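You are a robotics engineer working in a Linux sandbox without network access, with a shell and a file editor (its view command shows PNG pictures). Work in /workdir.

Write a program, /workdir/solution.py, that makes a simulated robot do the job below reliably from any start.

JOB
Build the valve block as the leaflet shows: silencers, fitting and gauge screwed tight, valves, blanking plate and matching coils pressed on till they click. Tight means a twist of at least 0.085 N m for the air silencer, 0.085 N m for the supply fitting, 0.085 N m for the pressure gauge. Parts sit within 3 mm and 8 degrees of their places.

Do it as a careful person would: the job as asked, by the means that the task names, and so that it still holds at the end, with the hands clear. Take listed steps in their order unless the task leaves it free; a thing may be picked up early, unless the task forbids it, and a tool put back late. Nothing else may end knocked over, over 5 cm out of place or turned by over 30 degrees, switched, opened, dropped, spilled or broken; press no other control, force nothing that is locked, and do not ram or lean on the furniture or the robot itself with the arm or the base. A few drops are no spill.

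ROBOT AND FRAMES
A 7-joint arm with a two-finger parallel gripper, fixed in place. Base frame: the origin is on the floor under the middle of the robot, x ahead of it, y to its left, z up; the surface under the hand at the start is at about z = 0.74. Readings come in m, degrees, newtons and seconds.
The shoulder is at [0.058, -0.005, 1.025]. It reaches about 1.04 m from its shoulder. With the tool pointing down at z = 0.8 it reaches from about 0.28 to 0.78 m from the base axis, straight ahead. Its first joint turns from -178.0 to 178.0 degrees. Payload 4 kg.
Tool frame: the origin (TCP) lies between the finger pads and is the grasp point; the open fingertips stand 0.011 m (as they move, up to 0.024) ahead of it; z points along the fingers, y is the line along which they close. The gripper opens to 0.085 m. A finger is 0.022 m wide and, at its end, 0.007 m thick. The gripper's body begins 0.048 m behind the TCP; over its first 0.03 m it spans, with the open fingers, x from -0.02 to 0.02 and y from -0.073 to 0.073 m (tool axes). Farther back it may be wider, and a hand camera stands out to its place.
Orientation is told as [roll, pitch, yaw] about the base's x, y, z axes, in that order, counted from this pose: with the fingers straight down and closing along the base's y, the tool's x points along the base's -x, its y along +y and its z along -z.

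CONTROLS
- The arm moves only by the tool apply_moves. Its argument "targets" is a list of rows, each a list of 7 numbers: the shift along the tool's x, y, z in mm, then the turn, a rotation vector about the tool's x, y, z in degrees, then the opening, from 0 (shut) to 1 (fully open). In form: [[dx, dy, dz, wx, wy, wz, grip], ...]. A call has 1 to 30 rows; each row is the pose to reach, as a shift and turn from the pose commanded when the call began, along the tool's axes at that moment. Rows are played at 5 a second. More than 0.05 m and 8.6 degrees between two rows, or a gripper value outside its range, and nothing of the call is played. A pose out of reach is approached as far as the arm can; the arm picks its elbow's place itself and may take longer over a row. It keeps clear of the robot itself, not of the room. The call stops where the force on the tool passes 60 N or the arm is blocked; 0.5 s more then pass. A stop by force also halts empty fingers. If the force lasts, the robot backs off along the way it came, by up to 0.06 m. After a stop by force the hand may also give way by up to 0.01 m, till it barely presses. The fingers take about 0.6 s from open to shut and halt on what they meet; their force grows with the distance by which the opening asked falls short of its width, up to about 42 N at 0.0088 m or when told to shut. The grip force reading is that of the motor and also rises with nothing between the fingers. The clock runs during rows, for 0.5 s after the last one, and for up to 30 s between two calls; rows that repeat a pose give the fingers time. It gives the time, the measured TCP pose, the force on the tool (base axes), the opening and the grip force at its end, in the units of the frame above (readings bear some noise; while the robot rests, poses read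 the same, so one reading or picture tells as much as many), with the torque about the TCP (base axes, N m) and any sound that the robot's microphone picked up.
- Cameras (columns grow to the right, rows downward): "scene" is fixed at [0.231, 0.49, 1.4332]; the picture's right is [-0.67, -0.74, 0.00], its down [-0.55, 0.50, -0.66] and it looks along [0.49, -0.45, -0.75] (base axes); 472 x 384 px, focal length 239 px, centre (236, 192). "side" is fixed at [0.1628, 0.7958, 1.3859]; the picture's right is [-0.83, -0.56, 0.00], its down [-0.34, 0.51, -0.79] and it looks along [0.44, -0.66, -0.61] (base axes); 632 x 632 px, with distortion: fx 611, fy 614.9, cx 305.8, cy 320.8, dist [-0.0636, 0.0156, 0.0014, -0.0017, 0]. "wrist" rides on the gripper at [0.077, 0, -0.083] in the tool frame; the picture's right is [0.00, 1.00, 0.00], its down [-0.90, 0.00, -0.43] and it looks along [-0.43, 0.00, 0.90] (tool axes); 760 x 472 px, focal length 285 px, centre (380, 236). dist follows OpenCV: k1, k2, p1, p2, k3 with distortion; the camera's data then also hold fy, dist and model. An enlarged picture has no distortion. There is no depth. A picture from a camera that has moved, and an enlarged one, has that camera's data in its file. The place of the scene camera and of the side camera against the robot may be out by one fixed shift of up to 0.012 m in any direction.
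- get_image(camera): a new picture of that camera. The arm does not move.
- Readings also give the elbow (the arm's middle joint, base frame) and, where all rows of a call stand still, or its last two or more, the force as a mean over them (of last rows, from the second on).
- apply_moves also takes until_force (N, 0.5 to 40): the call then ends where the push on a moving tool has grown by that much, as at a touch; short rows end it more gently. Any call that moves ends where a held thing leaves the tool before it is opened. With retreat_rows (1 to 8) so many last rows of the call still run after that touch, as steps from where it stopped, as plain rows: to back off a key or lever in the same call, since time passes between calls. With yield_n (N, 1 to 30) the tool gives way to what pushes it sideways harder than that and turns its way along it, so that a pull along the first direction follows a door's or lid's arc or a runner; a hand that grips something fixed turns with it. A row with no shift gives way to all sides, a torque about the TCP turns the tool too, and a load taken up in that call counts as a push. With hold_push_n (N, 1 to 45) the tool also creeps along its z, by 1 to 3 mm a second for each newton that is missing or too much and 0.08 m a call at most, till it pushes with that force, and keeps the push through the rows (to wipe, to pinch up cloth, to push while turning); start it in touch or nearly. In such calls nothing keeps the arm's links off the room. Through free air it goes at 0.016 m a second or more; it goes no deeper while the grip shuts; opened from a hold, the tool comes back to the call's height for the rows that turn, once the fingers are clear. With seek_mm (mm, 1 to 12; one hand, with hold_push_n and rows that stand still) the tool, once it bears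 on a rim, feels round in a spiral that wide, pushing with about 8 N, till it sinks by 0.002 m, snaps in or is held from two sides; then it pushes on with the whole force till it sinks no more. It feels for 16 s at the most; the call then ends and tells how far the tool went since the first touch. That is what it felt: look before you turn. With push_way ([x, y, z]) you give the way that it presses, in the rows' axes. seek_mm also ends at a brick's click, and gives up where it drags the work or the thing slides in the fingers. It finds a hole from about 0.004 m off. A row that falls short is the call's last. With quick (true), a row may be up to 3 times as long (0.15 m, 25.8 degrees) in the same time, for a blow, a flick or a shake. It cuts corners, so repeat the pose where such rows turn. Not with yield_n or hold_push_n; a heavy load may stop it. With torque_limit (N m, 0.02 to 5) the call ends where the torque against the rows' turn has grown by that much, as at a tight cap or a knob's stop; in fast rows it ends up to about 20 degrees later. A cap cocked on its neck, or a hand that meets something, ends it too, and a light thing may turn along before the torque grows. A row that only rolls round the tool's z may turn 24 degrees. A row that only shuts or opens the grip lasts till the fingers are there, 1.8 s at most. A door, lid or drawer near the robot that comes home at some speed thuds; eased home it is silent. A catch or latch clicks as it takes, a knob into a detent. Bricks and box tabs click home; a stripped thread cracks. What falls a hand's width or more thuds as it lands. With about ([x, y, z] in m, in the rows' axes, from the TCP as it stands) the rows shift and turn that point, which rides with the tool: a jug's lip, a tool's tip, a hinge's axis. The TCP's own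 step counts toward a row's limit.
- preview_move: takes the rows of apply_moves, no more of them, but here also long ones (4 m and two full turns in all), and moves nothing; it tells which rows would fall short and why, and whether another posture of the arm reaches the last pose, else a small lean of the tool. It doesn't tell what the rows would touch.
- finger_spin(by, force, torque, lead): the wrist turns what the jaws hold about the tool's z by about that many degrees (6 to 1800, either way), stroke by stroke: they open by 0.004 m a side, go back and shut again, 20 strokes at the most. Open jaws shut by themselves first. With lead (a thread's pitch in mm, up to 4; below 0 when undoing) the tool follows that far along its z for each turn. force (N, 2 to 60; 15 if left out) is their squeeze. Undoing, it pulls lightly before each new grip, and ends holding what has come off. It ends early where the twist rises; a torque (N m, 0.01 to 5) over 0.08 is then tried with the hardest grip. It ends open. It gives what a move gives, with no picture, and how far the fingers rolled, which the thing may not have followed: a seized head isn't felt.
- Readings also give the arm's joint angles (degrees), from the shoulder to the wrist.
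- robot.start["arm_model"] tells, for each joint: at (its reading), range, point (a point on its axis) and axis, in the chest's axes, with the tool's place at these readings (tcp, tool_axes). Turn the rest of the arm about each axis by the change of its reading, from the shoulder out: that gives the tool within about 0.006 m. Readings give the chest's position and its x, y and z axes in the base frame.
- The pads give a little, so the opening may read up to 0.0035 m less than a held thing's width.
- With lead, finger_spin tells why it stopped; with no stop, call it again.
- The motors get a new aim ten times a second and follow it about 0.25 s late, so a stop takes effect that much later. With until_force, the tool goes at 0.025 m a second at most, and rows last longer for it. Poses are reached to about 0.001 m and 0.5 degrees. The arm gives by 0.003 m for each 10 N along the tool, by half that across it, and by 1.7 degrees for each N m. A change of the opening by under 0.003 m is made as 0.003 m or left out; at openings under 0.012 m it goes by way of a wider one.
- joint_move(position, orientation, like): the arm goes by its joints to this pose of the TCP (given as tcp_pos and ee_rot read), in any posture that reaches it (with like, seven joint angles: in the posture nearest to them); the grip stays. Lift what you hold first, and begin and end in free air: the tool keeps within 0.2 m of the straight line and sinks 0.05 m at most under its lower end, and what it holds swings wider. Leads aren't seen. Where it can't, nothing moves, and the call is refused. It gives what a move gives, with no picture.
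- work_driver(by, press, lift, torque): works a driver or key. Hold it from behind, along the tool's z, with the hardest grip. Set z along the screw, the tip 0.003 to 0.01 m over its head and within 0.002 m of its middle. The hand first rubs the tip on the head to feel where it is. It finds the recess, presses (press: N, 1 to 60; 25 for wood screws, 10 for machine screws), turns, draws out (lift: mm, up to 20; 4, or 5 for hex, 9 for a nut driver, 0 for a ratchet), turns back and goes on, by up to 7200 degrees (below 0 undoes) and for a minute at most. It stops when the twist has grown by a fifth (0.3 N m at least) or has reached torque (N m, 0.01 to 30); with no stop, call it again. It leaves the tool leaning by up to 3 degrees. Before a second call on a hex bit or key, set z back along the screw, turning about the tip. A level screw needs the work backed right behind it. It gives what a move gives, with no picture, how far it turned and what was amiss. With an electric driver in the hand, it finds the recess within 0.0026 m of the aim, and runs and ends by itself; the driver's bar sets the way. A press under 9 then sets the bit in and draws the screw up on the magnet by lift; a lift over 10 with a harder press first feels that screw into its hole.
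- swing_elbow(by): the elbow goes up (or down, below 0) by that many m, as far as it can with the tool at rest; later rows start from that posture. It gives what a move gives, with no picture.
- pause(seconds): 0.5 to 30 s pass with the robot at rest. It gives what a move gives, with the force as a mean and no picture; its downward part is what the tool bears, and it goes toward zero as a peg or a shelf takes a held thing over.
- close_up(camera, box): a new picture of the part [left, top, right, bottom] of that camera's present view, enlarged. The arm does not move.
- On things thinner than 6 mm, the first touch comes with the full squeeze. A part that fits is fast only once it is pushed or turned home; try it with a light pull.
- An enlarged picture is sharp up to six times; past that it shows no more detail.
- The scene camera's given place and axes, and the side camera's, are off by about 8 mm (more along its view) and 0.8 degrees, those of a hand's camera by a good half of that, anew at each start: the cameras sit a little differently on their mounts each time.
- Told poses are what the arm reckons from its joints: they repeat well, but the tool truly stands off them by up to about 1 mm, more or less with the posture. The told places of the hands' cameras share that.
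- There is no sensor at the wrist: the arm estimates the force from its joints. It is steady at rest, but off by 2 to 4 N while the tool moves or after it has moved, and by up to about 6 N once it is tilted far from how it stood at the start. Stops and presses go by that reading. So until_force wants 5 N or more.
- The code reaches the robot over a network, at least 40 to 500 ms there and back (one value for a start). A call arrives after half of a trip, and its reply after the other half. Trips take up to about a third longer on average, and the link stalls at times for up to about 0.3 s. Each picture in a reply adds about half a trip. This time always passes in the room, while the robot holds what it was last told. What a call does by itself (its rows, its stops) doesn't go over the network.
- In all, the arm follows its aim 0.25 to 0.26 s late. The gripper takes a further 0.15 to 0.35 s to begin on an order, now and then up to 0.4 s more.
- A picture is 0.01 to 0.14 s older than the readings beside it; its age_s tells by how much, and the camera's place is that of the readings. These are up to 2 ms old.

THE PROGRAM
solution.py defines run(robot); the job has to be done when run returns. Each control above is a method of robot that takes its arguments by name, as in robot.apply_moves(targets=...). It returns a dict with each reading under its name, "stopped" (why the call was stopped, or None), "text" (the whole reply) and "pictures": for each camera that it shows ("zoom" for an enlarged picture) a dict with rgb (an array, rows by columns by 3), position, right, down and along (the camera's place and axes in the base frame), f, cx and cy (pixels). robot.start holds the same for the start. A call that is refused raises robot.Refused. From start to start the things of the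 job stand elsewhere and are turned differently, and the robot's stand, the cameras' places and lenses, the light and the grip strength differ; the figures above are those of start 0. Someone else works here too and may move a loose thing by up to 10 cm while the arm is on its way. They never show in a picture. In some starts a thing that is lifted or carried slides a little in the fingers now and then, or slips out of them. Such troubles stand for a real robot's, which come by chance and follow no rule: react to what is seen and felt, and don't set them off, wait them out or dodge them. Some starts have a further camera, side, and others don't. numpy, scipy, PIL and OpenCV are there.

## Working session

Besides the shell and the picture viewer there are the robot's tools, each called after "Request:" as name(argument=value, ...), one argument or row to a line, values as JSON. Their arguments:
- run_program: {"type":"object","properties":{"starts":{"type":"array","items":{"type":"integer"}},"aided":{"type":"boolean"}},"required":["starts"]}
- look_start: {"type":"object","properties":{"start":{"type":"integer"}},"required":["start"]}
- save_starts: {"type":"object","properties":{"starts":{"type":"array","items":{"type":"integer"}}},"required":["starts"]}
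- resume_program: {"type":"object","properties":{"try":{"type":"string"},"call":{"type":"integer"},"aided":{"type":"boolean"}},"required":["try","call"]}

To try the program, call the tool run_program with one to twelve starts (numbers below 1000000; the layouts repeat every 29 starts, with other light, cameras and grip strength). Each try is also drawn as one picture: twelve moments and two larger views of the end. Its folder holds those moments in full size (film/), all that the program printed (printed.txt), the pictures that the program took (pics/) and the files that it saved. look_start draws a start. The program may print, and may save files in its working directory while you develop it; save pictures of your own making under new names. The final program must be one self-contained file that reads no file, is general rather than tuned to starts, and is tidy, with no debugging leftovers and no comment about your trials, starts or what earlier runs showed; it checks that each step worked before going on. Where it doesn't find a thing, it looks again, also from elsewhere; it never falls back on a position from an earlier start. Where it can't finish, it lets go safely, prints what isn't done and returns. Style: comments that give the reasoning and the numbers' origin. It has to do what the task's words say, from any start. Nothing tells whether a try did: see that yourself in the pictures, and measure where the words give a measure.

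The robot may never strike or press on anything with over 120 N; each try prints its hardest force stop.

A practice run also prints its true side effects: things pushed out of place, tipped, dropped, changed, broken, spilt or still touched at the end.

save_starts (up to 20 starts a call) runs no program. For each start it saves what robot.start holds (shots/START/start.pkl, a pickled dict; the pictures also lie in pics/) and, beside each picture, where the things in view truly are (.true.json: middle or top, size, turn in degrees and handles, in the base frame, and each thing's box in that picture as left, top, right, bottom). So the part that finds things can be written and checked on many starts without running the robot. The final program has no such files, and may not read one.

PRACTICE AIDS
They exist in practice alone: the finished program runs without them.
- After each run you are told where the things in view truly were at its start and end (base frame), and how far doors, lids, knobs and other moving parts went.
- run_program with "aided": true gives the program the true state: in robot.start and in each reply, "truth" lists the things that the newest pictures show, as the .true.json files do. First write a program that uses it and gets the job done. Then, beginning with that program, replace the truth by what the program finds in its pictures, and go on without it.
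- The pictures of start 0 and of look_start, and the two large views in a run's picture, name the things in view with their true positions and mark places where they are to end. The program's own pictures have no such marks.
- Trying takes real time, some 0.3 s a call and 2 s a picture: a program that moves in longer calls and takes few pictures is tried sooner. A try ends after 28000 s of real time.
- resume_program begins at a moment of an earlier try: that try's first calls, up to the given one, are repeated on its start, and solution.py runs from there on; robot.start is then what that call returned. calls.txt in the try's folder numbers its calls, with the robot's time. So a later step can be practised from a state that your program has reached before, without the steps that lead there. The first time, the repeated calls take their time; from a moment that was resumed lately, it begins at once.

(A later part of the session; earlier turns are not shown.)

```bash
cd /workdir && cat src/20_arm.py src/30_camera.py
```

```text
# ---------------------------------------------------------------- the arm

TOOL_DOWN = np.diag([-1.0, 1.0, -1.0])      # the tool's axes at roll = pitch = yaw = 0
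MAST = np.array([-0.06, 0.165])             # the post on the robot's own stand, as the wrist pictures show it


def from_rpy(rpy):
    roll, pitch, yaw = np.radians(rpy)
    return turn(Z, yaw) @ turn(Y, pitch) @ turn(X, roll) @ TOOL_DOWN


def to_rpy(R):
    M = R @ TOOL_DOWN.T
    return [math.degrees(a) for a in (math.atan2(M[2, 1], M[2, 2]), -math.asin(np.clip(M[2, 0], -1, 1)),
                                      math.atan2(M[1, 0], M[0, 0]))]


class Kinematics:
    """Forward and inverse kinematics from the robot's own arm model."""

    MARGIN = 7 * DEG        # kept from each joint's end, so that straight moves from a posture stay possible

    def __init__(self, start):
        model = start["arm_model"]
        chest = pose(np.array(start["chest axes"]).T, start["chest position"])
        self.q0 = np.radians(model["at"])
        self.low, self.high = (np.radians(model["range"]) + [self.MARGIN, -self.MARGIN]).T
        self.low[3] -= 5 * DEG      # the farthest holes need the elbow almost straight
        self.points = carry(chest, model["point"])
        self.axes = unit(np.array(model["axis"]) @ chest[:3, :3].T)
        self.tool = chest @ pose(nearest_rotation(np.array(model["tool_axes"]).T), model["tcp"])
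        upright, joints, _ = self.forward(np.zeros(7))
        self.shoulder = np.r_[joints[0, :2], joints[1, 2]]
        self.upper, self.fore, self.hand = np.diff([joints[1, 2], joints[3, 2], joints[5, 2], upright[2, 3]])
        self.upright = upright[:3, :3]

    def forward(self, q):
        """The tool's pose, and a point and the axis of each joint."""
        R, shift, points, axes = np.eye(3), np.zeros(3), np.empty((7, 3)), np.empty((7, 3))
        for i in range(7):
            points[i], axes[i] = R @ self.points[i] + shift, R @ self.axes[i]
            R = R @ turn(self.axes[i], q[i] - self.q0[i])
            shift = points[i] - R @ self.points[i]
        return pose(R, shift) @ self.tool, points, axes

    def follow(self, T, q):
        """The posture for T that is reached from q by small steps, or None."""
        for _ in range(25):
            now, points, axes = self.forward(q)
            error = np.r_[T[:3, 3] - now[:3, 3], 0.3 * rotvec(T[:3, :3] @ now[:3, :3].T)]
            if np.abs(error).max() < 0.2 * MM:
                return q
            J = np.vstack([np.cross(axes, now[:3, 3] - points).T, 0.3 * axes.T])
            step = J.T @ np.linalg.solve(J @ J.T + 1e-4 * np.eye(6), error)
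            q = np.clip(q + step * min(1, 0.4 / np.abs(step).max()), self.low, self.high)
        return None

    def reach(self, T, q):
        """(pose, posture) for T near q; at the end of the arm's reach the tool leans a little toward the robot."""
        axis = unit(np.cross(T[:3, 3] - self.shoulder, Z))
        for lean in (0, 1.5, 3, 5, 8, 13, 20):
            leaning = pose(turn(axis, lean * DEG) @ T[:3, :3], T[:3, 3])
            found = self.follow(leaning, q)
            if found is not None:
                return leaning, found
        raise Trouble("out of reach")

    def postures(self, T, near):
        """Rough postures for T with their costs, best first.

        The arm is treated as ball joint, hinge, ball joint (true to about 1 cm), and the elbow is
        swung round the line from shoulder to wrist.  Elbow-up postures with a bent wrist, far from
        the joints' ends and near the posture `near`, cost least.
        """
        reach = T[:3, 3] - self.hand * T[:3, 2] - self.shoulder
        d = np.linalg.norm(reach)
        cos_bend = (d * d - self.upper ** 2 - self.fore ** 2) / (2 * self.upper * self.fore)
        if not math.cos(self.high[3]) < cos_bend < math.cos(self.low[3]):
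            return []
        bend, along = math.acos(cos_bend), reach / d
        rise = math.atan2(self.fore * math.sin(bend), self.upper + self.fore * cos_bend)
        up, heading, found = unit(Z - along * along[2]), math.atan2(reach[1], reach[0]), []
        for swing in np.arange(-60, 61, 15) * DEG:
            upper = along * math.cos(rise) + turn(along, swing) @ up * math.sin(rise)
            q1, q2 = math.atan2(upper[1], upper[0]), math.acos(upper[2])
            if math.cos(q1 - heading) < 0:
                q1, q2 = q1 - math.copysign(math.pi, q1), -q2
            elbow, post = self.upper * upper[:2], MAST - self.shoulder[:2]
            if np.linalg.norm(post - elbow * np.clip(post @ elbow / (elbow @ elbow + 1e-9), 0, 1)) < 0.115:
                continue
            R = turn(Z, q1) @ turn(Y, q2)
            fore = R.T @ (reach - self.upper * upper)
            q3 = math.atan2(-fore[1], fore[0])
            W = (R @ turn(Z, -q3) @ turn(Y, bend)).T @ T[:3, :3] @ self.upright.T
            for s in (1, -1):
                q = np.array([q1, q2, q3, bend, -math.atan2(s * W[1, 2], s * W[0, 2]),
                              s * math.acos(np.clip(W[2, 2], -1, 1)), -math.atan2(s * W[2, 1], -s * W[2, 0])])
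                slack = np.minimum(q - self.low, self.high - q)
                if slack.min() > 0:
                    cost = (swing ** 2 + 0.12 * np.abs(q - near).sum() + 4 * np.maximum(0, 0.3 - slack).sum()
                            + 4 * max(0, 0.4 - abs(q[5])) + 0.15 * q[4] ** 2)
                    found.append((cost, q))
        return sorted(found, key=lambda f: f[0])


class Arm:
    """Moves the robot and keeps track of the commanded pose and of what the hand holds."""

    def __init__(self, robot, world):
        self.robot, self.world = robot, world
        self.kin = Kinematics(robot.start)
        self.opening = OPEN         # as commanded
        self.held = None            # name of the part in the fingers
        self.hold = None            # its pose in the tool frame
        self.read(robot.start)
        self.T = self.measured

    def read(self, reply):
        self.reply = reply
        self.measured = pose(from_rpy(reply["ee_rot"]), reply["tcp_pos"])
        self.q = np.radians(reply["joint angles"])
        self.width = reply["gripper_width"]
        self.force = np.array(reply["force"])

    def call(self, control, goal=None, **arguments):
        """One call of the robot.  After a stop the commanded pose is where the tool is."""
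        try:
            reply = getattr(self.robot, control)(**arguments)
        except self.robot.Refused as refusal:
            log("REFUSED", control, {k: v for k, v in arguments.items() if k != "targets"}, refusal)  # DEV
            raise Trouble(f"{control} was refused: {refusal}") from None
        self.read(reply)
        arrived = goal is not None and not reply["stopped"] and "out of reach" not in reply["text"]
        self.T = goal if arrived else self.measured
        log_call(control, arguments, reply, goal)  # DEV
        return arrived

    def line(self, T=None, opening=None, speed=0.12, rest=0, **options):
        """Move straight to T; `rest` rows stand still at the end.  Tells whether it got there."""
        T = self.T if T is None else T
        self.opening = self.opening if opening is None else min(opening, OPEN)
        move = inverse(self.T) @ T
        move = np.r_[move[:3, 3] / MM, rotvec(move[:3, :3]) / DEG]
        rows = math.ceil(max(np.linalg.norm(move[:3]) * MM / (0.2 * speed), np.linalg.norm(move[3:]) / 7, 1))
        if rows + rest > 30:
            return (self.line(blend(self.T, T, 0.5), speed=speed, **options)
                    and self.line(T, speed=speed, rest=rest, **options))
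        targets = [[*(move * min(1, k / rows)).tolist(), self.opening / OPEN] for k in range(1, rows + rest + 1)]
        return self.call("apply_moves", T, targets=targets, **options)

    def grip(self, opening):
        self.line(opening=opening, rest=3)

    # -- planning

    def room(self, q, ignore=(), enough=0.03):
        """The gap between the world and the hand, the forearm and the held part in posture q."""
        T, joints, _ = self.kin.forward(q)
        hand = Hand.at(self.width)
        points = [carry(T, hand.points), np.linspace(joints[3], joints[5], 8)]
        radii = [hand.radii, np.full(8, 55 * MM)]
        if self.held:
            points.append(carry(T @ self.hold, self.world.shape(self.held).skin))
            radii.append(np.zeros(len(points[-1])))
        return self.world.room(np.vstack(points), np.concatenate(radii), ignore, enough)

    def posture(self, T, then=(), near=None):
        """(cost, joints) for T, from which the poses `then` can be reached in a straight line."""
        for cost, rough in self.kin.postures(T, self.q if near is None else near)[:4]:
            q = later = self.kin.follow(T, rough)
            for pose_after in then:
                later = None if later is None else self.kin.follow(pose_after, later)
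            if later is not None:
                joints = self.kin.forward(q)[1]
                if self.world.room(np.linspace(joints[3], joints[5], 8), 55 * MM) > 0.01:
                    return cost, q
        return None

    def route(self, goal):
        """Postures from here to `goal` with free joint-space lines between them.

        The tool is kept near a straight line and as low as the things on the bench allow, so that a
        part that slips falls a short way and onto the bench.
        """
        a, b = (self.kin.forward(q)[0][:3, 3] for q in (self.q, goal))
        steps = math.ceil(max(np.abs(goal - self.q).max() / (50 * DEG), np.linalg.norm(b - a) / 0.2, 1))
        ends = self.room(self.q), self.room(goal)
        for pull, lift in ((0, 0), (0, 0.03), (0, 0.06), (0, 0.1), (0.1, 0.05), (0.1, 0.12), (0, 0.16),
                           (0.2, 0.1), (0.2, 0.2), (0.1, 0.3), (0.3, 0.3)):
            way = [self.q]
            count = max(steps, 2) if pull else steps
            for k in range(count + 1):
                s = k / count
                q, p = self.q * (1 - s) + goal * s, a * (1 - s) + b * s
                p = p + Z * max(0, min(a[2], b[2]) + lift - p[2])
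                if 0 < k < count:
                    p = p - unit(p * [1, 1, 0]) * min(pull, max(0, np.hypot(*p[:2]) - 0.45))
                T = self.kin.forward(q)[0]
                if 0 < k < count or p[2] > T[2, 3] + 0.01:
                    tries = (self.kin.follow(pose(T[:3, :3], p - unit(p * [1, 1, 0]) * back), q) for back in (0, 0.04, 0.1))
                    way.append(next((found for found in tries if found is not None), q))
            way.append(goal)
            if self.is_free(way, a, b, ends):
                return way[1:]
        raise Trouble("no free way for the arm")

    def is_free(self, way, a, b, ends):
        """20 mm of room all the way; less only near an end that has less itself."""
        for q0, q1 in zip(way, way[1:]):
            for s in np.linspace(0, 1, 2 + int(np.abs(q1 - q0) @ [30, 30, 20, 20, 10, 10, 4]))[1:]:
                q = q0 + (q1 - q0) * s
                p = self.kin.forward(q)[0][:3, 3]
                need = min(0.02, *(room - 2 * MM + 0.2 * np.linalg.norm(p - end) for room, end in zip(ends, (a, b))))
                if self.room(q) < need:
                    return False
        return True

    def travel(self, T, q):
        """Go to the pose T in the posture q, through free air."""
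        way = self.route(q)
        for k, step in enumerate(way):
            goal = T if k == len(way) - 1 else self.kin.forward(step)[0]
            if not self.call("joint_move", goal, position=goal[:3, 3].tolist(), orientation=to_rpy(goal[:3, :3]),
                             like=np.degrees(step).tolist()):
                raise Trouble(f"stopped on the way: {self.reply['stopped']}")


# ---------------------------------------------------------------- the wrist camera

# Where the robot takes the wrist camera to sit (right, down, along and place, in the tool frame).
_TILT = 25.5 * DEG
MOUNT = pose(np.array([[0, 1, 0], [-math.cos(_TILT), 0, -math.sin(_TILT)], [-math.sin(_TILT), 0, math.cos(_TILT)]]).T,
             (0.077, 0, -0.0815))


class Camera:
    """Takes wrist pictures.  `fix` is how the camera really sits against its told place."""

    def __init__(self, arm):
        self.arm, self.world = arm, arm.world
        self.fix = np.eye(4)
        self.bench_colour = None
        first = arm.robot.start["pictures"]["wrist"]
        self.f, self.centre = first["f"], np.array([first["cx"], first["cy"]])
        self.size = np.array(first["rgb"].shape[1::-1])

    def take(self, box=None):
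        robot = self.arm.robot
        if box is None:
            picture = robot.get_image(camera="wrist")["pictures"]["wrist"]
        else:
            picture = robot.close_up(camera="wrist", box=[int(round(v)) for v in box])["pictures"]["zoom"]
        log_picture(self, picture)  # DEV
        return View(self, picture, self.arm.width)

    def take_of(self, points, border=8 * MM):
        """An enlarged picture that shows these points and a border round them."""
        local = carry(inverse(self.arm.T @ MOUNT @ self.fix), points)
        pixels = local[:, :2] / local[:, 2:] * self.f + self.centre
        low, high = pixels.min(0), pixels.max(0)
        zoom = np.clip((self.size / (high - low + 2 * border * self.f / local[:, 2].min())).min(), 1, 6)
        half = self.size / zoom / 2
        middle = np.clip((low + high) / 2, half, self.size - half)
        return self.take([*(middle - half), *(middle + half)])

    def stance(self, target, eye, heading, ray=8 * DEG):
        """The tool pose that puts the camera at `eye` and shows `target` clear of the fingers.

        They hide the picture from 33 degrees off the tool's z; `ray` is the target's angle.
        `heading` turns the hand about the line of sight (the camera's side of the hand, from above).
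        """
        sight = unit(target - eye)
        side = np.array([math.cos(heading), math.sin(heading), 0])
        side = unit(side - sight * (side @ sight))
        R = np.c_[side, np.cross(sight, side), sight] @ turn(Y, ray)
        return pose(R, eye - R @ MOUNT[:3, 3])

    def look_at(self, target, distance, sight=-Z, ignore=(), unlike=(), headings=None, size=0.02):
        """Bring the camera to see `target` about along `sight`, but not along any of `unlike`."""
        choices = []
        sights = [sight] + [turn(Z, a * DEG) @ turn(Y, t * DEG) @ -Z for t in (15, 30, 45) for a in range(0, 360, 45)]
        for line in sights:
            cost = 3 * angle_between(line, sight) + 6 * sum(max(0, 0.6 - angle_between(line, u)) for u in unlike)
            choices += [(cost + 8 * extra, line, distance + extra) for extra in (0, 0.06, 0.15)]
        spots = target + size * np.array([0 * X, X, -X, Y, -Y])
        best = None
        for cost, line, length in sorted(choices, key=lambda c: c[0]):
            if best and cost > best[0] - 0.5:
                break
            eye = target - unit(line) * length
            cost += 4 * self.world.hidden(eye, spots, ignore).mean()
            for heading in np.arange(0, 360, 30) * DEG if headings is None else headings:
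                T = self.stance(target, eye, heading)
                rough = self.arm.kin.postures(T, self.arm.q)
                if rough and (best is None or cost + rough[0][0] < best[0]) and self.world.hand_room(T, self.arm.width) > 0.02:
                    found = self.arm.posture(T)
                    if found:
                        best = (cost + found[0], T, found[1], line)
        if best is None:
            raise Trouble("no place to look from")
        self.arm.travel(best[1], best[2])
        return best[3]


class View:
    """One wrist picture with its camera."""

    def __init__(self, camera, picture, width):
        self.camera, self.width = camera, width
        self.held, self.hold = camera.arm.held, camera.arm.hold
        self.rgb, self.f = picture["rgb"], picture["f"]
        self.centre = np.array([picture["cx"], picture["cy"]]) - 0.5        # pixel middles lie at halves
        axes = np.array([picture["right"], picture["down"], picture["along"]]).T
        self.told = pose(nearest_rotation(axes), picture["position"])
        self.tool = self.told @ inverse(MOUNT)      # steadier than the tool's own reading
        self.cache = {}

    @property
    def T(self):
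        return self.told @ self.camera.fix

    @property
    def eye(self):
        return self.T[:3, 3]

    def project(self, points):
        T = self.T
        local = (points - T[:3, 3]) @ T[:3, :3]
        return local[..., :2] / np.maximum(local[..., 2:], MM) * self.f + self.centre

    def on_plane(self, pixels, z):
        """Where the pixels' rays meet a level plane."""
        rays = np.c_[(np.reshape(pixels, (-1, 2)) - self.centre) / self.f, np.ones(np.size(pixels) // 2)] @ self.T[:3, :3].T
        return self.eye + rays * (z - self.eye[2]) / np.minimum(rays[:, 2:], -1e-3)

    def shows(self, pixels, border=0):
        return ((pixels >= border) & (pixels <= np.array(self.rgb.shape[1::-1]) - 1 - border)).all(-1)

    def sample(self, image, pixels):
        pixels = pixels.astype(np.float32)
        return cv2.remap(image, pixels[..., 0], pixels[..., 1], cv2.INTER_LINEAR)

    def outline(self, points):
        """The convex outline of points in the picture, for OpenCV's drawing (1/16 pixel)."""
        return cv2.convexHull(np.clip(self.project(points) * 16, -1e6, 1e6).astype(np.int32))

    def tones(self):
        """The picture, smoothed and with dark tones spread out so that black things keep edges."""
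        if "tones" not in self.cache:
            self.cache["tones"] = cv2.GaussianBlur(np.sqrt(self.rgb.astype(np.float32) / 255), (0, 0), 0.9)
        return self.cache["tones"]

    def paints(self):
        """For each paint, how much each pixel looks like it (0 to 1).

        Colours are taken against the bench's, which takes out the camera's cast.  Each limit lies
        midway between what the paint and the nearest other surface show.
        """
        if "paints" not in self.cache:
            rgb = cv2.GaussianBlur(self.rgb.astype(np.float32), (0, 0), 0.7) / self.camera.bench_colour.astype(np.float32)
            r, g, b = np.moveaxis(rgb, 2, 0)
            top = np.maximum(np.maximum(r, g), b) + 8

            def above(value, limit, width):
                return np.clip((value - limit) / width + 0.5, 0, 1)

            beige = 1 - above(np.maximum(np.abs(r - g), np.abs(b - g)) / top, 0.08, 0.05)
            lit = g[(beige > 0.5) & (g > 40)]
            level = float(np.median(lit)) if lit.size > 2000 else 110.0
            paints = {"blue": above((b - r) / top, 0.5, 0.2), "red": above((r - g) / top, 0.55, 0.2),
                      "gold": above((g - b) / top, 0.22, 0.14)}
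            plain = paints["plain"] = 1 - np.max(list(paints.values()), axis=0)
            paints["black"] = plain * (1 - above(top / level, 0.42, 0.16))
            paints["bench"] = beige * (1 - paints["black"])
            paints["chrome"] = plain * (1 - beige) * (1 - paints["black"])
            self.cache["paints"] = paints
        return self.cache["paints"]

    def clear(self):
        """1 where the picture is not hidden by the hand."""
        mask = np.ones(self.rgb.shape[:2], np.float32)
        hand = Hand.at(self.width)
        for solid in hand.pads + hand.links:
            for shift in (-3 * MM * X, 3 * MM * X, 3 * MM * Z):
                cv2.fillConvexPoly(mask, self.outline(carry(self.tool, solid.corners + shift)), 0, shift=4)
        return mask

    def hidden(self, points, ignore=()):
        """Which points are outside the picture, or behind the hand or a known thing."""
        hidden = ~self.shows(self.project(points), 2) | self.camera.world.hidden(self.eye, points, ignore)
        hand, back = Hand.at(self.width), inverse(self.tool)
        eye, local = carry(back, self.eye), carry(back, points)
        if self.held and self.held not in ignore:
            for solid in self.camera.world.shape(self.held).solids:
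                hidden |= solid.hides(carry(inverse(self.hold), eye), carry(inverse(self.hold), local))
        if (local[:, 0] - eye[0] < -0.45 * (local[:, 2] - eye[2])).any():       # no finger lies within 24 degrees of z
            for solid in hand.pads + hand.links:
                hidden |= solid.hides(eye, local)
        return hidden
```

```bash
cd /workdir && cat src/40_fit.py src/50_find.py
```

```text
# ---------------------------------------------------------------- fitting shapes to pictures

def leeway(across, height, tilt, yaw):
    """How far a pose may be off (mm and degrees), in the form that `fit` takes."""
    return np.array([across * MM, across * MM, height * MM, tilt * DEG, tilt * DEG, yaw * DEG])


FLAT = leeway(20, 0.2, 0.05, 10)        # a block that lies on the bench
LOOSE = leeway(20, 8, 15, 20)           # a part that may lean on something


class Guess:
    """A thing's pose, in the base frame or, for a held part, in the tool frame."""

    def __init__(self, name, T, sigma, in_hand=False):
        self.name, self.shape = name, SHAPES[World.kind(name)]
        self.T, self.sigma, self.in_hand = T, sigma, in_hand
        self.moved = np.zeros(6)
        self.support = 0.0      # the share of its outline that lies on edges in the pictures
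        self.score = 0.0
        self.seen = 0.0         # the share of its outline that is in sight

    def placed(self, view):
        return view.tool @ self.T if self.in_hand else self.T

    def step(self, by):
        middle, R = carry(self.T, self.shape.middle), turn(by[3:], 1)
        self.T = pose(R, middle + by[:3] - R @ middle) @ self.T
        self.moved = self.moved + by


def visible_edges(shape, T, eye):
    """Points on the edges that face the eye, with their outward normals across the line of sight."""
    eye = carry(inverse(T), eye)
    points, tangents, a, b = np.split(shape.edges, 4, axis=1)
    rays = unit(points - eye)
    front_a, front_b = (a * rays).sum(1) < 0, (b * rays).sum(1) < 0
    outline = front_a != front_b
    keep = np.flatnonzero(outline | (front_a & front_b & (shape.is_rim | ((a * b).sum(1) < 0.75))))
    normals = unit(np.cross(rays[keep], tangents[keep]))
    normals *= np.sign((normals * (a + b)[keep]).sum(1, keepdims=True) + 1e-9)
    beside = points[keep] + 0.3 * MM * (normals - rays[keep])
    free = np.ones(len(keep), bool)
    for i, solid in enumerate(shape.solids):
        free &= ~solid.hides(eye, beside) | (shape.owner[keep] == i)
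    keep, normals = keep[free], normals[free]
    corner = (a + b)[keep]
    points = points[keep] + shape.rounding[keep] * (np.where(outline[keep, None], normals, unit(corner)) - corner)
    return carry(T, points), normals @ T[:3, :3].T, outline[keep], shape.owner[keep]


def match_edges(guess, view, reach):
    """Look for each visible edge point's edge in the picture, up to `reach` to either side.

    Gives the points, their normals, the offsets found, weights, and counts of outline points
    (all, in sight, on an edge).
    """
    shape, T = guess.shape, guess.placed(view)
    points, normals, outline, owner = visible_edges(shape, T, view.eye)
    pixel = np.linalg.norm(carry(T, shape.middle) - view.eye) / view.f
    reach = max(reach, 2.5 * pixel)
    marked = outline | (owner >= len(shape.solids))
    free = ~view.hidden(np.vstack([points + s * normals for s in (-min(reach, 2 * MM), min(reach, 2 * MM))]),
                        [guess.name]).reshape(2, -1).any(0)
    total = marked.sum()
    if free.sum() < 8:
        return None
    points, normals, outline, owner, marked = (a[free] for a in (points, normals, outline, owner, marked))
    steps = np.linspace(-reach, reach, 2 * min(12, round(2 * reach / pixel)) + 1)
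    lines = view.project(points[:, None] + steps[:, None] * normals[:, None])
    along = unit(lines[:, -1] - lines[:, 0])[:, None, ::-1] * [1, -1]
    profile = sum(view.sample(view.tones(), lines + k * along) for k in (-1.5, 0, 1.5)) / 3
    contrast = np.linalg.norm(profile[:, 2:] - profile[:, :-2], axis=2)
    merit = contrast * np.exp(-0.7 * (steps[1:-1] / reach) ** 2)
    for i, solid in enumerate(shape.solids):
        rows = outline & (owner == i)
        if solid.paint in ("blue", "red", "gold", "black") and rows.any():
            # On the outline the paint has to end; this keeps highlights and shadows from catching the fit.
            paint = np.pad(view.sample(view.paints()[solid.paint], lines[rows]), ((0, 0), (2, 2)), "edge")
            merit[rows] *= 0.25 + np.maximum(0, paint[:, :-6] - paint[:, 6:])
    best, rows = np.clip(merit.argmax(1), 1, merit.shape[1] - 2), np.arange(len(points))
    before, at, after = (contrast[rows, best + k] for k in (-1, 0, 1))
    offsets = steps[1 + best] + (steps[1] - steps[0]) * np.clip((after - before) / (2 * np.maximum(2 * at - before - after, 1e-6)), -1, 1)
    strength = np.clip((at - 0.008) / 0.02, 0, 1)       # the grain alone gives about 0.008
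    on_edge = (strength * (np.abs(offsets) < max(0.6 * MM, pixel)))[marked].sum()
    # Neighbouring points share their errors, so each counts as if it were ten times less sure.
    weights = strength * np.where(marked, 1, 0.4) / (10 * max(0.2 * MM, 0.5 * pixel) ** 2)
    return points, normals, offsets, weights, reach, np.array([total, marked.sum(), on_edge])


def fit(guesses, views, reaches=(4, 3, 2, 1.2, 0.8), camera=None):
    """Move the guesses until their edges lie on those in the pictures (Gauss-Newton, reaches in mm).

    With `camera`, its seat on the hand is fitted too; the task puts that within about 5 mm and
    half a degree of the told one.
    """
    size = 6 * len(guesses) + 6
    sigma = np.concatenate([g.sigma for g in guesses] + [leeway(5, 5, 0.5, 0.5) if camera else np.full(6, 1e-9)])
    for reach in reaches:
        rows = []
        for k, guess in enumerate(guesses):
            counts = np.full(3, 1e-9)
            for view in views:
                found = match_edges(guess, view, reach * MM)
                if found:
                    points, normals, offsets, weights, used, count = found
                    counts += count
                    frame = view.tool[:3, :3] if guess.in_hand else np.eye(3)
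                    lever = points - carry(guess.placed(view), guess.shape.middle)
                    J = np.zeros((len(points), size))
                    J[:, 6 * k:6 * k + 6] = np.c_[normals @ frame, np.cross(lever, normals) @ frame]
                    J[:, -6:] = -np.c_[normals @ view.T[:3, :3], np.cross(points - view.eye, normals) @ view.T[:3, :3]]
                    rows.append(np.c_[J, offsets, weights, np.full(len(J), used / 3)])
            guess.seen, guess.support = float(counts[1] / max(counts[0], 1)), float(counts[2] / max(counts[1], 1))
        if not rows:
            return
        rows = np.vstack(rows)
        J, (offsets, weights, scale) = rows[:, :size] * sigma, rows[:, size:].T
        seat = np.r_[camera.fix[:3, 3], rotvec(camera.fix[:3, :3])] if camera else np.zeros(6)
        moved = np.concatenate([g.moved for g in guesses] + [seat]) / sigma
        x = np.zeros(size)
        for widen in (2, 1.4, 1, 1):
            w = weights / (1 + ((offsets - J @ x) / (scale * widen)) ** 2) ** 2
            x = np.linalg.solve((J.T * w) @ J + np.eye(size), (J.T * w) @ offsets - moved)
        x *= sigma
        for k, guess in enumerate(guesses):
            guess.step(x[6 * k:6 * k + 6])
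        if camera:
            camera.fix = camera.fix @ pose(turn(x[-3:], 1), x[-6:-3])


# ---------------------------------------------------------------- finding things

def grid(middle, half, cell, z):
    """Points of a level square; rows run along y and columns along x."""
    steps = np.arange(-round(half / cell), round(half / cell) + 1) * cell
    xs, ys = np.meshgrid(middle[0] + steps, middle[1] + steps)
    return np.dstack([xs, ys, np.full_like(xs, z)])


def find_block(name, views, middle=(0.5, 0.2), half=0.8, cell=3 * MM, within=None):
    """Guesses for a flat block, best first, by the edges of its top face and its holes.

    The pictures are laid onto the plane of that face, where its edges, and only they, fall
    together.  Edge directions are doubled so that it does not matter which side is the brighter.
    """
    shape = SHAPES[name]
    top = shape.corners[:, 2].max()
    plane = grid(middle, half, cell, BENCH_Z + top)
    field, count = 0, 0
    for view in views:
        pixels = view.project(plane)
        soften = max(0.3, 0.4 * cell * view.f / (view.eye[2] - BENCH_Z))
        flat = view.sample(cv2.GaussianBlur(view.tones(), (0, 0), soften), pixels)
        clear = cv2.erode(view.sample(view.clear(), pixels), np.ones((5, 5)))
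        slope = cv2.Sobel(flat, -1, 1, 0) + 1j * cv2.Sobel(flat, -1, 0, 1)
        doubled = (slope ** 2).sum(2)
        field, count = field + clear * doubled / (np.abs(doubled) + 0.03), count + clear
    field = field / np.maximum(count, 1) * (within(plane) if within else 1)
    field = cv2.GaussianBlur(np.dstack([field.real, field.imag]).astype(np.float32), (0, 0), 0.8)
    on_top = (np.abs(shape.edges[:, 2] - top) < 1e-6)
    points, tangents = shape.edges[on_top, :3], shape.edges[on_top, 3:6]
    weights = np.where(shape.is_rim[on_top], 0.4, 1)
    reach, found = math.ceil(shape.radius / cell), []
    for yaw in np.arange(0, 2 * math.pi if name == "manifold" else math.pi, 1.5 * cell / shape.radius):
        R = turn(Z, yaw)
        columns, rows = (np.round(points @ R[:2].T / cell).astype(int) + reach).T
        doubled = -(tangents @ R[:2].T @ [1, 1j]) ** 2 * weights / weights.sum()
        template = np.zeros((2 * reach + 1, 2 * reach + 1, 2), np.float32)
        np.add.at(template, (rows, columns), np.c_[doubled.real, doubled.imag])
        _, score, _, (column, row) = cv2.minMaxLoc(cv2.matchTemplate(field, template, cv2.TM_CCORR))
        found.append((score, flat_pose(*plane[row + reach, column + reach, :2], BENCH_Z, yaw)))
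    return [(score, Guess(name, T, FLAT)) for score, T in distinct(found, 3)]


def distinct(found, count, distance=0.012, angle=25 * DEG):
    """The best few of (score, pose) that differ from one another."""
    kept = []
    for score, T in sorted(found, key=lambda f: -f[0]):
        if len(kept) < count and all(d > distance or a > angle for d, a in (gap(T, other) for _, other in kept)):
            kept.append((score, T))
    return kept


def find_leaflet(bench, views):
    """The leaflet stands somewhere about the middle of the bench, facing the front."""
    guesses = [Guess("leaflet", bench @ flat_pose(x, y, 0, 0), leeway(30, 0.2, 0.05, 3))
               for x in np.arange(-0.15, 0.16, 0.025) for y in np.arange(0, 0.11, 0.02)]
    for guess in guesses:
        fit([guess], views, (15, 10, 6, 3))
    return max(guesses, key=lambda g: g.support * g.seen)


def attitudes(kind):
    """The ways a part can rest, as rotations before its turn about the vertical, likeliest first."""
    if kind == "silencer":
        return [turn(X, a * DEG) for a in (94, 0, 180)]
    if kind == "fitting":
        return [turn(X, a * DEG) for a in (90, 0, 180)]
    if kind == "gauge":
        return [turn(X, a * DEG) for a in (90, 66, 0, 180)]
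    if kind == "plate":
        return [turn(Y, a * DEG) for a in (0, 90, 180, 45)]
    if kind.endswith("coil"):
        return [turn(X, a * DEG) for a in (0, 90, 180)]
    return [turn(Y, a * DEG) for a in (90, -90, 0, 55, -55, 112, -112)] + [turn(X, a * DEG) for a in (90, -90)]


def evidence(view, plane, paints, name):
    """For each paint and point of the plane: +1 where the picture shows it, -1 where not, 0 if unknown.

    Nothing is known behind the hand, the leaflet and the other parts.  Bare metal cannot be told
    on the grey and white blocks, and beyond the bench's edge only blue and red can.
    """
    world, pixels = view.camera.world, view.project(plane)
    known, off_blocks, on_bench = view.clear(), np.ones_like(view.clear()), np.zeros_like(view.clear())
    cv2.fillConvexPoly(on_bench, view.outline(carry(world.bench, SHAPES["bench"].corners * [0.995, 0.99, 1])), 1, shift=4)
    for other, T in world.poses.items():
        for solid in world.shape(other).solids if other != name else ():
            grown = solid.corners + 0.05 * world.shape(other).radius * np.sign(solid.corners - solid.corners.mean(0))
            cv2.fillConvexPoly(off_blocks if other in BLOCKS else known, view.outline(carry(T, grown)), 0, shift=4)
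    known, off_blocks, on_bench = (view.sample(mask, pixels) for mask in (known, off_blocks, on_bench))
    maps = []
    for paint in paints:
        seen = view.sample(view.paints()[paint], pixels)
        if paint == "chrome":       # it may also mirror the bench or something dark
            seen = seen + 0.25 * view.sample(view.paints()["bench"], pixels) + 0.6 * view.sample(view.paints()["black"], pixels)
        maps.append((2 * seen - 1) * known * (off_blocks if paint == "chrome" else 1) * (1 if paint in ("blue", "red") else on_bench))
    return np.dstack(maps).astype(np.float32), known


def stencil(shape, T, eye, paints, cell):
    """How the part looks from the eye, laid onto the bench round the foot of its middle.

    One layer for each paint; the first also has a negative border, where that paint has to end.
    Small pieces weigh more than their area, since stem and pegs tell which way round a part is.
    """
    reach = math.ceil(1.4 * shape.radius / cell) + 2
    labels = np.zeros((2 * reach + 1, 2 * reach + 1), np.uint8)

    def onto_bench(points):
        return (eye + (points - eye) * (BENCH_Z - eye[2]) / (points[..., 2:] - eye[2]))[..., :2]

    origin, local_eye = onto_bench(carry(T, shape.middle)), carry(inverse(T), eye)
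    table = np.zeros((len(shape.solids) + 1, len(paints)), np.float32)
    for k in np.argsort([-np.linalg.norm(np.maximum(0, np.maximum(s.corners.min(0) - local_eye, local_eye - s.corners.max(0))))
                         for s in shape.solids]):
        solid = shape.solids[k]
        corners = ((onto_bench(carry(T, solid.corners)) - origin) / cell + reach) * 16
        cv2.fillConvexPoly(labels, cv2.convexHull(corners.astype(np.int32)), int(k) + 1, shift=4, lineType=4)
        table[k + 1, paints.index(solid.paint)] = (shape.solids[0].hull.area / solid.hull.area) ** 0.4
    layers, border = table[labels], 2 * round(3 * MM / cell) + 1
    layers[..., 0] -= (cv2.dilate(labels, np.ones((border, border))) > 0) & (labels == 0)
    return layers / np.abs(layers).sum()


def paints_of(shape):
    return list(dict.fromkeys(solid.paint for solid in shape.solids))


def likely_spots(name, views, middle, half):
    """Places on the bench where the part's main paint shows."""
    shape, world, cell = SHAPES[World.kind(name)], views[0].camera.world, 2 * MM
    plane = grid(middle, half, cell, BENCH_Z + 15 * MM)
    paints, total, weight = paints_of(shape), 0, 0
    for view in views:
        maps, known = evidence(view, plane, paints, name)
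        total, weight = total + np.maximum(maps[..., 0], 0), weight + known
        if name == "fitting":       # its black collar shows on any ground
            total = total + 2 * np.maximum(maps[..., 1], 0)
    score = cv2.GaussianBlur(total / np.maximum(weight, 1) * world.on_bench(plane), (0, 0), 0.3 * shape.radius / cell)
    spots, least = [], max(0.05, 0.4 * score.max())
    while score.max() > least and len(spots) < 8:
        at = cv2.minMaxLoc(score)[3]
        spots.append(plane[at[1], at[0]])
        cv2.circle(score, at, int(shape.radius / cell), 0, -1)
    return spots


def match_part(name, views, spot):
    """(score, pose) for each way the part may rest near the spot, by its paints in all the pictures."""
    kind = World.kind(name)
    shape = SHAPES[kind]
    paints, cell, slack = paints_of(shape), shape.radius / 20, 14
    lifts, laid = np.arange(0, 37, 4) * MM, []
    for view in views:
        if view.shows(view.project(spot)):
            # The picture is laid onto the bench round the spot; a part that lies higher shows farther out.
            drift = (spot - view.eye)[:2] / (view.eye[2] - spot[2])
            reach = 31 + slack + math.ceil(np.abs(drift).max() * 0.05 / cell)
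            maps, known = evidence(view, grid(spot[:2] + drift * (spot[2] - BENCH_Z), reach * cell, cell, BENCH_Z), paints, name)
            laid.append((known[reach - 25:reach + 26, reach - 25:reach + 26].mean(), view, maps, drift))
    chosen = []
    for share, view, maps, drift in sorted(laid, key=lambda entry: -entry[0]):      # the fullest picture from each place
        if share > 0.25 and all(np.linalg.norm(view.eye - other.eye) > 0.02 for other, _, _ in chosen):
            chosen.append((view, maps, drift))
    found = []
    for rank, attitude in enumerate(attitudes(kind) if chosen else ()):
        is_round = abs(attitude[2, 2]) > 0.99 and shape.radius < 0.04
        for yaw in [0] if is_round else np.arange(0, 180 if kind == "plate" and rank % 2 == 0 else 360, 15) * DEG:
            R = turn(Z, yaw) @ attitude
            resting = BENCH_Z - ((shape.corners - shape.middle) @ R[2]).min()
            T = pose(R, np.r_[spot[:2], resting] - R @ shape.middle)
            scores = np.zeros((len(lifts), 2 * slack + 1, 2 * slack + 1)) - 1.5 * lifts[:, None, None]
            for view, maps, drift in chosen:
                fits = cv2.matchTemplate(maps, stencil(shape, T, view.eye, paints, cell), cv2.TM_CCORR)
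                for k, lift in enumerate(lifts):
                    centre = (len(fits) - 1) / 2 + drift * (resting + lift - spot[2]) / cell
                    scores[k] += cv2.getRectSubPix(fits, scores.shape[1:], tuple(centre)) / len(chosen)
            k, row, column = np.unravel_index(scores.argmax(), scores.shape)
            found.append((scores.max() - 0.01 * rank, shifted(T, [(column - slack) * cell, (row - slack) * cell, lifts[k]])))
    return found


def paint_score(guess, views):
    """How well the part's paints agree with the pictures, from -1 to 1."""
    paints, cell, scores = paints_of(guess.shape), 0.8 * MM, [(0, 0)]
    for view in views:
        T = guess.placed(view)
        layers = stencil(guess.shape, T, view.eye, paints, cell)
        foot = view.on_plane(view.project(carry(T, guess.shape.middle)), BENCH_Z)[0]
        maps, known = evidence(view, grid(foot, len(layers) // 2 * cell, cell, BENCH_Z), paints, guess.name)
        scores.append(((layers * maps).sum(), (np.abs(layers).sum(2) * known).sum()))
    total, weight = np.sum(scores, axis=0)
    return float(total / max(weight, 0.7))


def rate(guess, views, reaches=(5, 4, 3, 2, 1.2, 0.8)):
    """Fit the guess to the pictures that show it and score it; 1 would be a perfect match."""
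    views = [v for v in views if v.shows(v.project(carry(guess.placed(v), guess.shape.middle)))]
    fit([guess], views, reaches)
    guess.score = (paint_score(guess, views) + guess.support) / 2
    return guess


def find_part(name, views, middle, half):
    """The best guess for a part within `half` of `middle`, or None."""
    found = [f for spot in likely_spots(name, views, middle, half) for f in match_part(name, views, spot)]
    found = distinct(found, 8)
    guesses = [rate(Guess(name, T, LOOSE), views) for rough, T in found if rough > max(0.15, found[0][0] - 0.15)]
    log(name, [(round(float(r), 2), round(float(g.score), 2), round(g.support, 2), carry(g.T, g.shape.middle).round(3).tolist(), round(math.degrees(math.acos(g.T[2, 2])))) for (r, _), g in zip(found, guesses)][:VERBOSE])  # DEV
    return max(guesses, key=lambda g: g.score, default=None)
```

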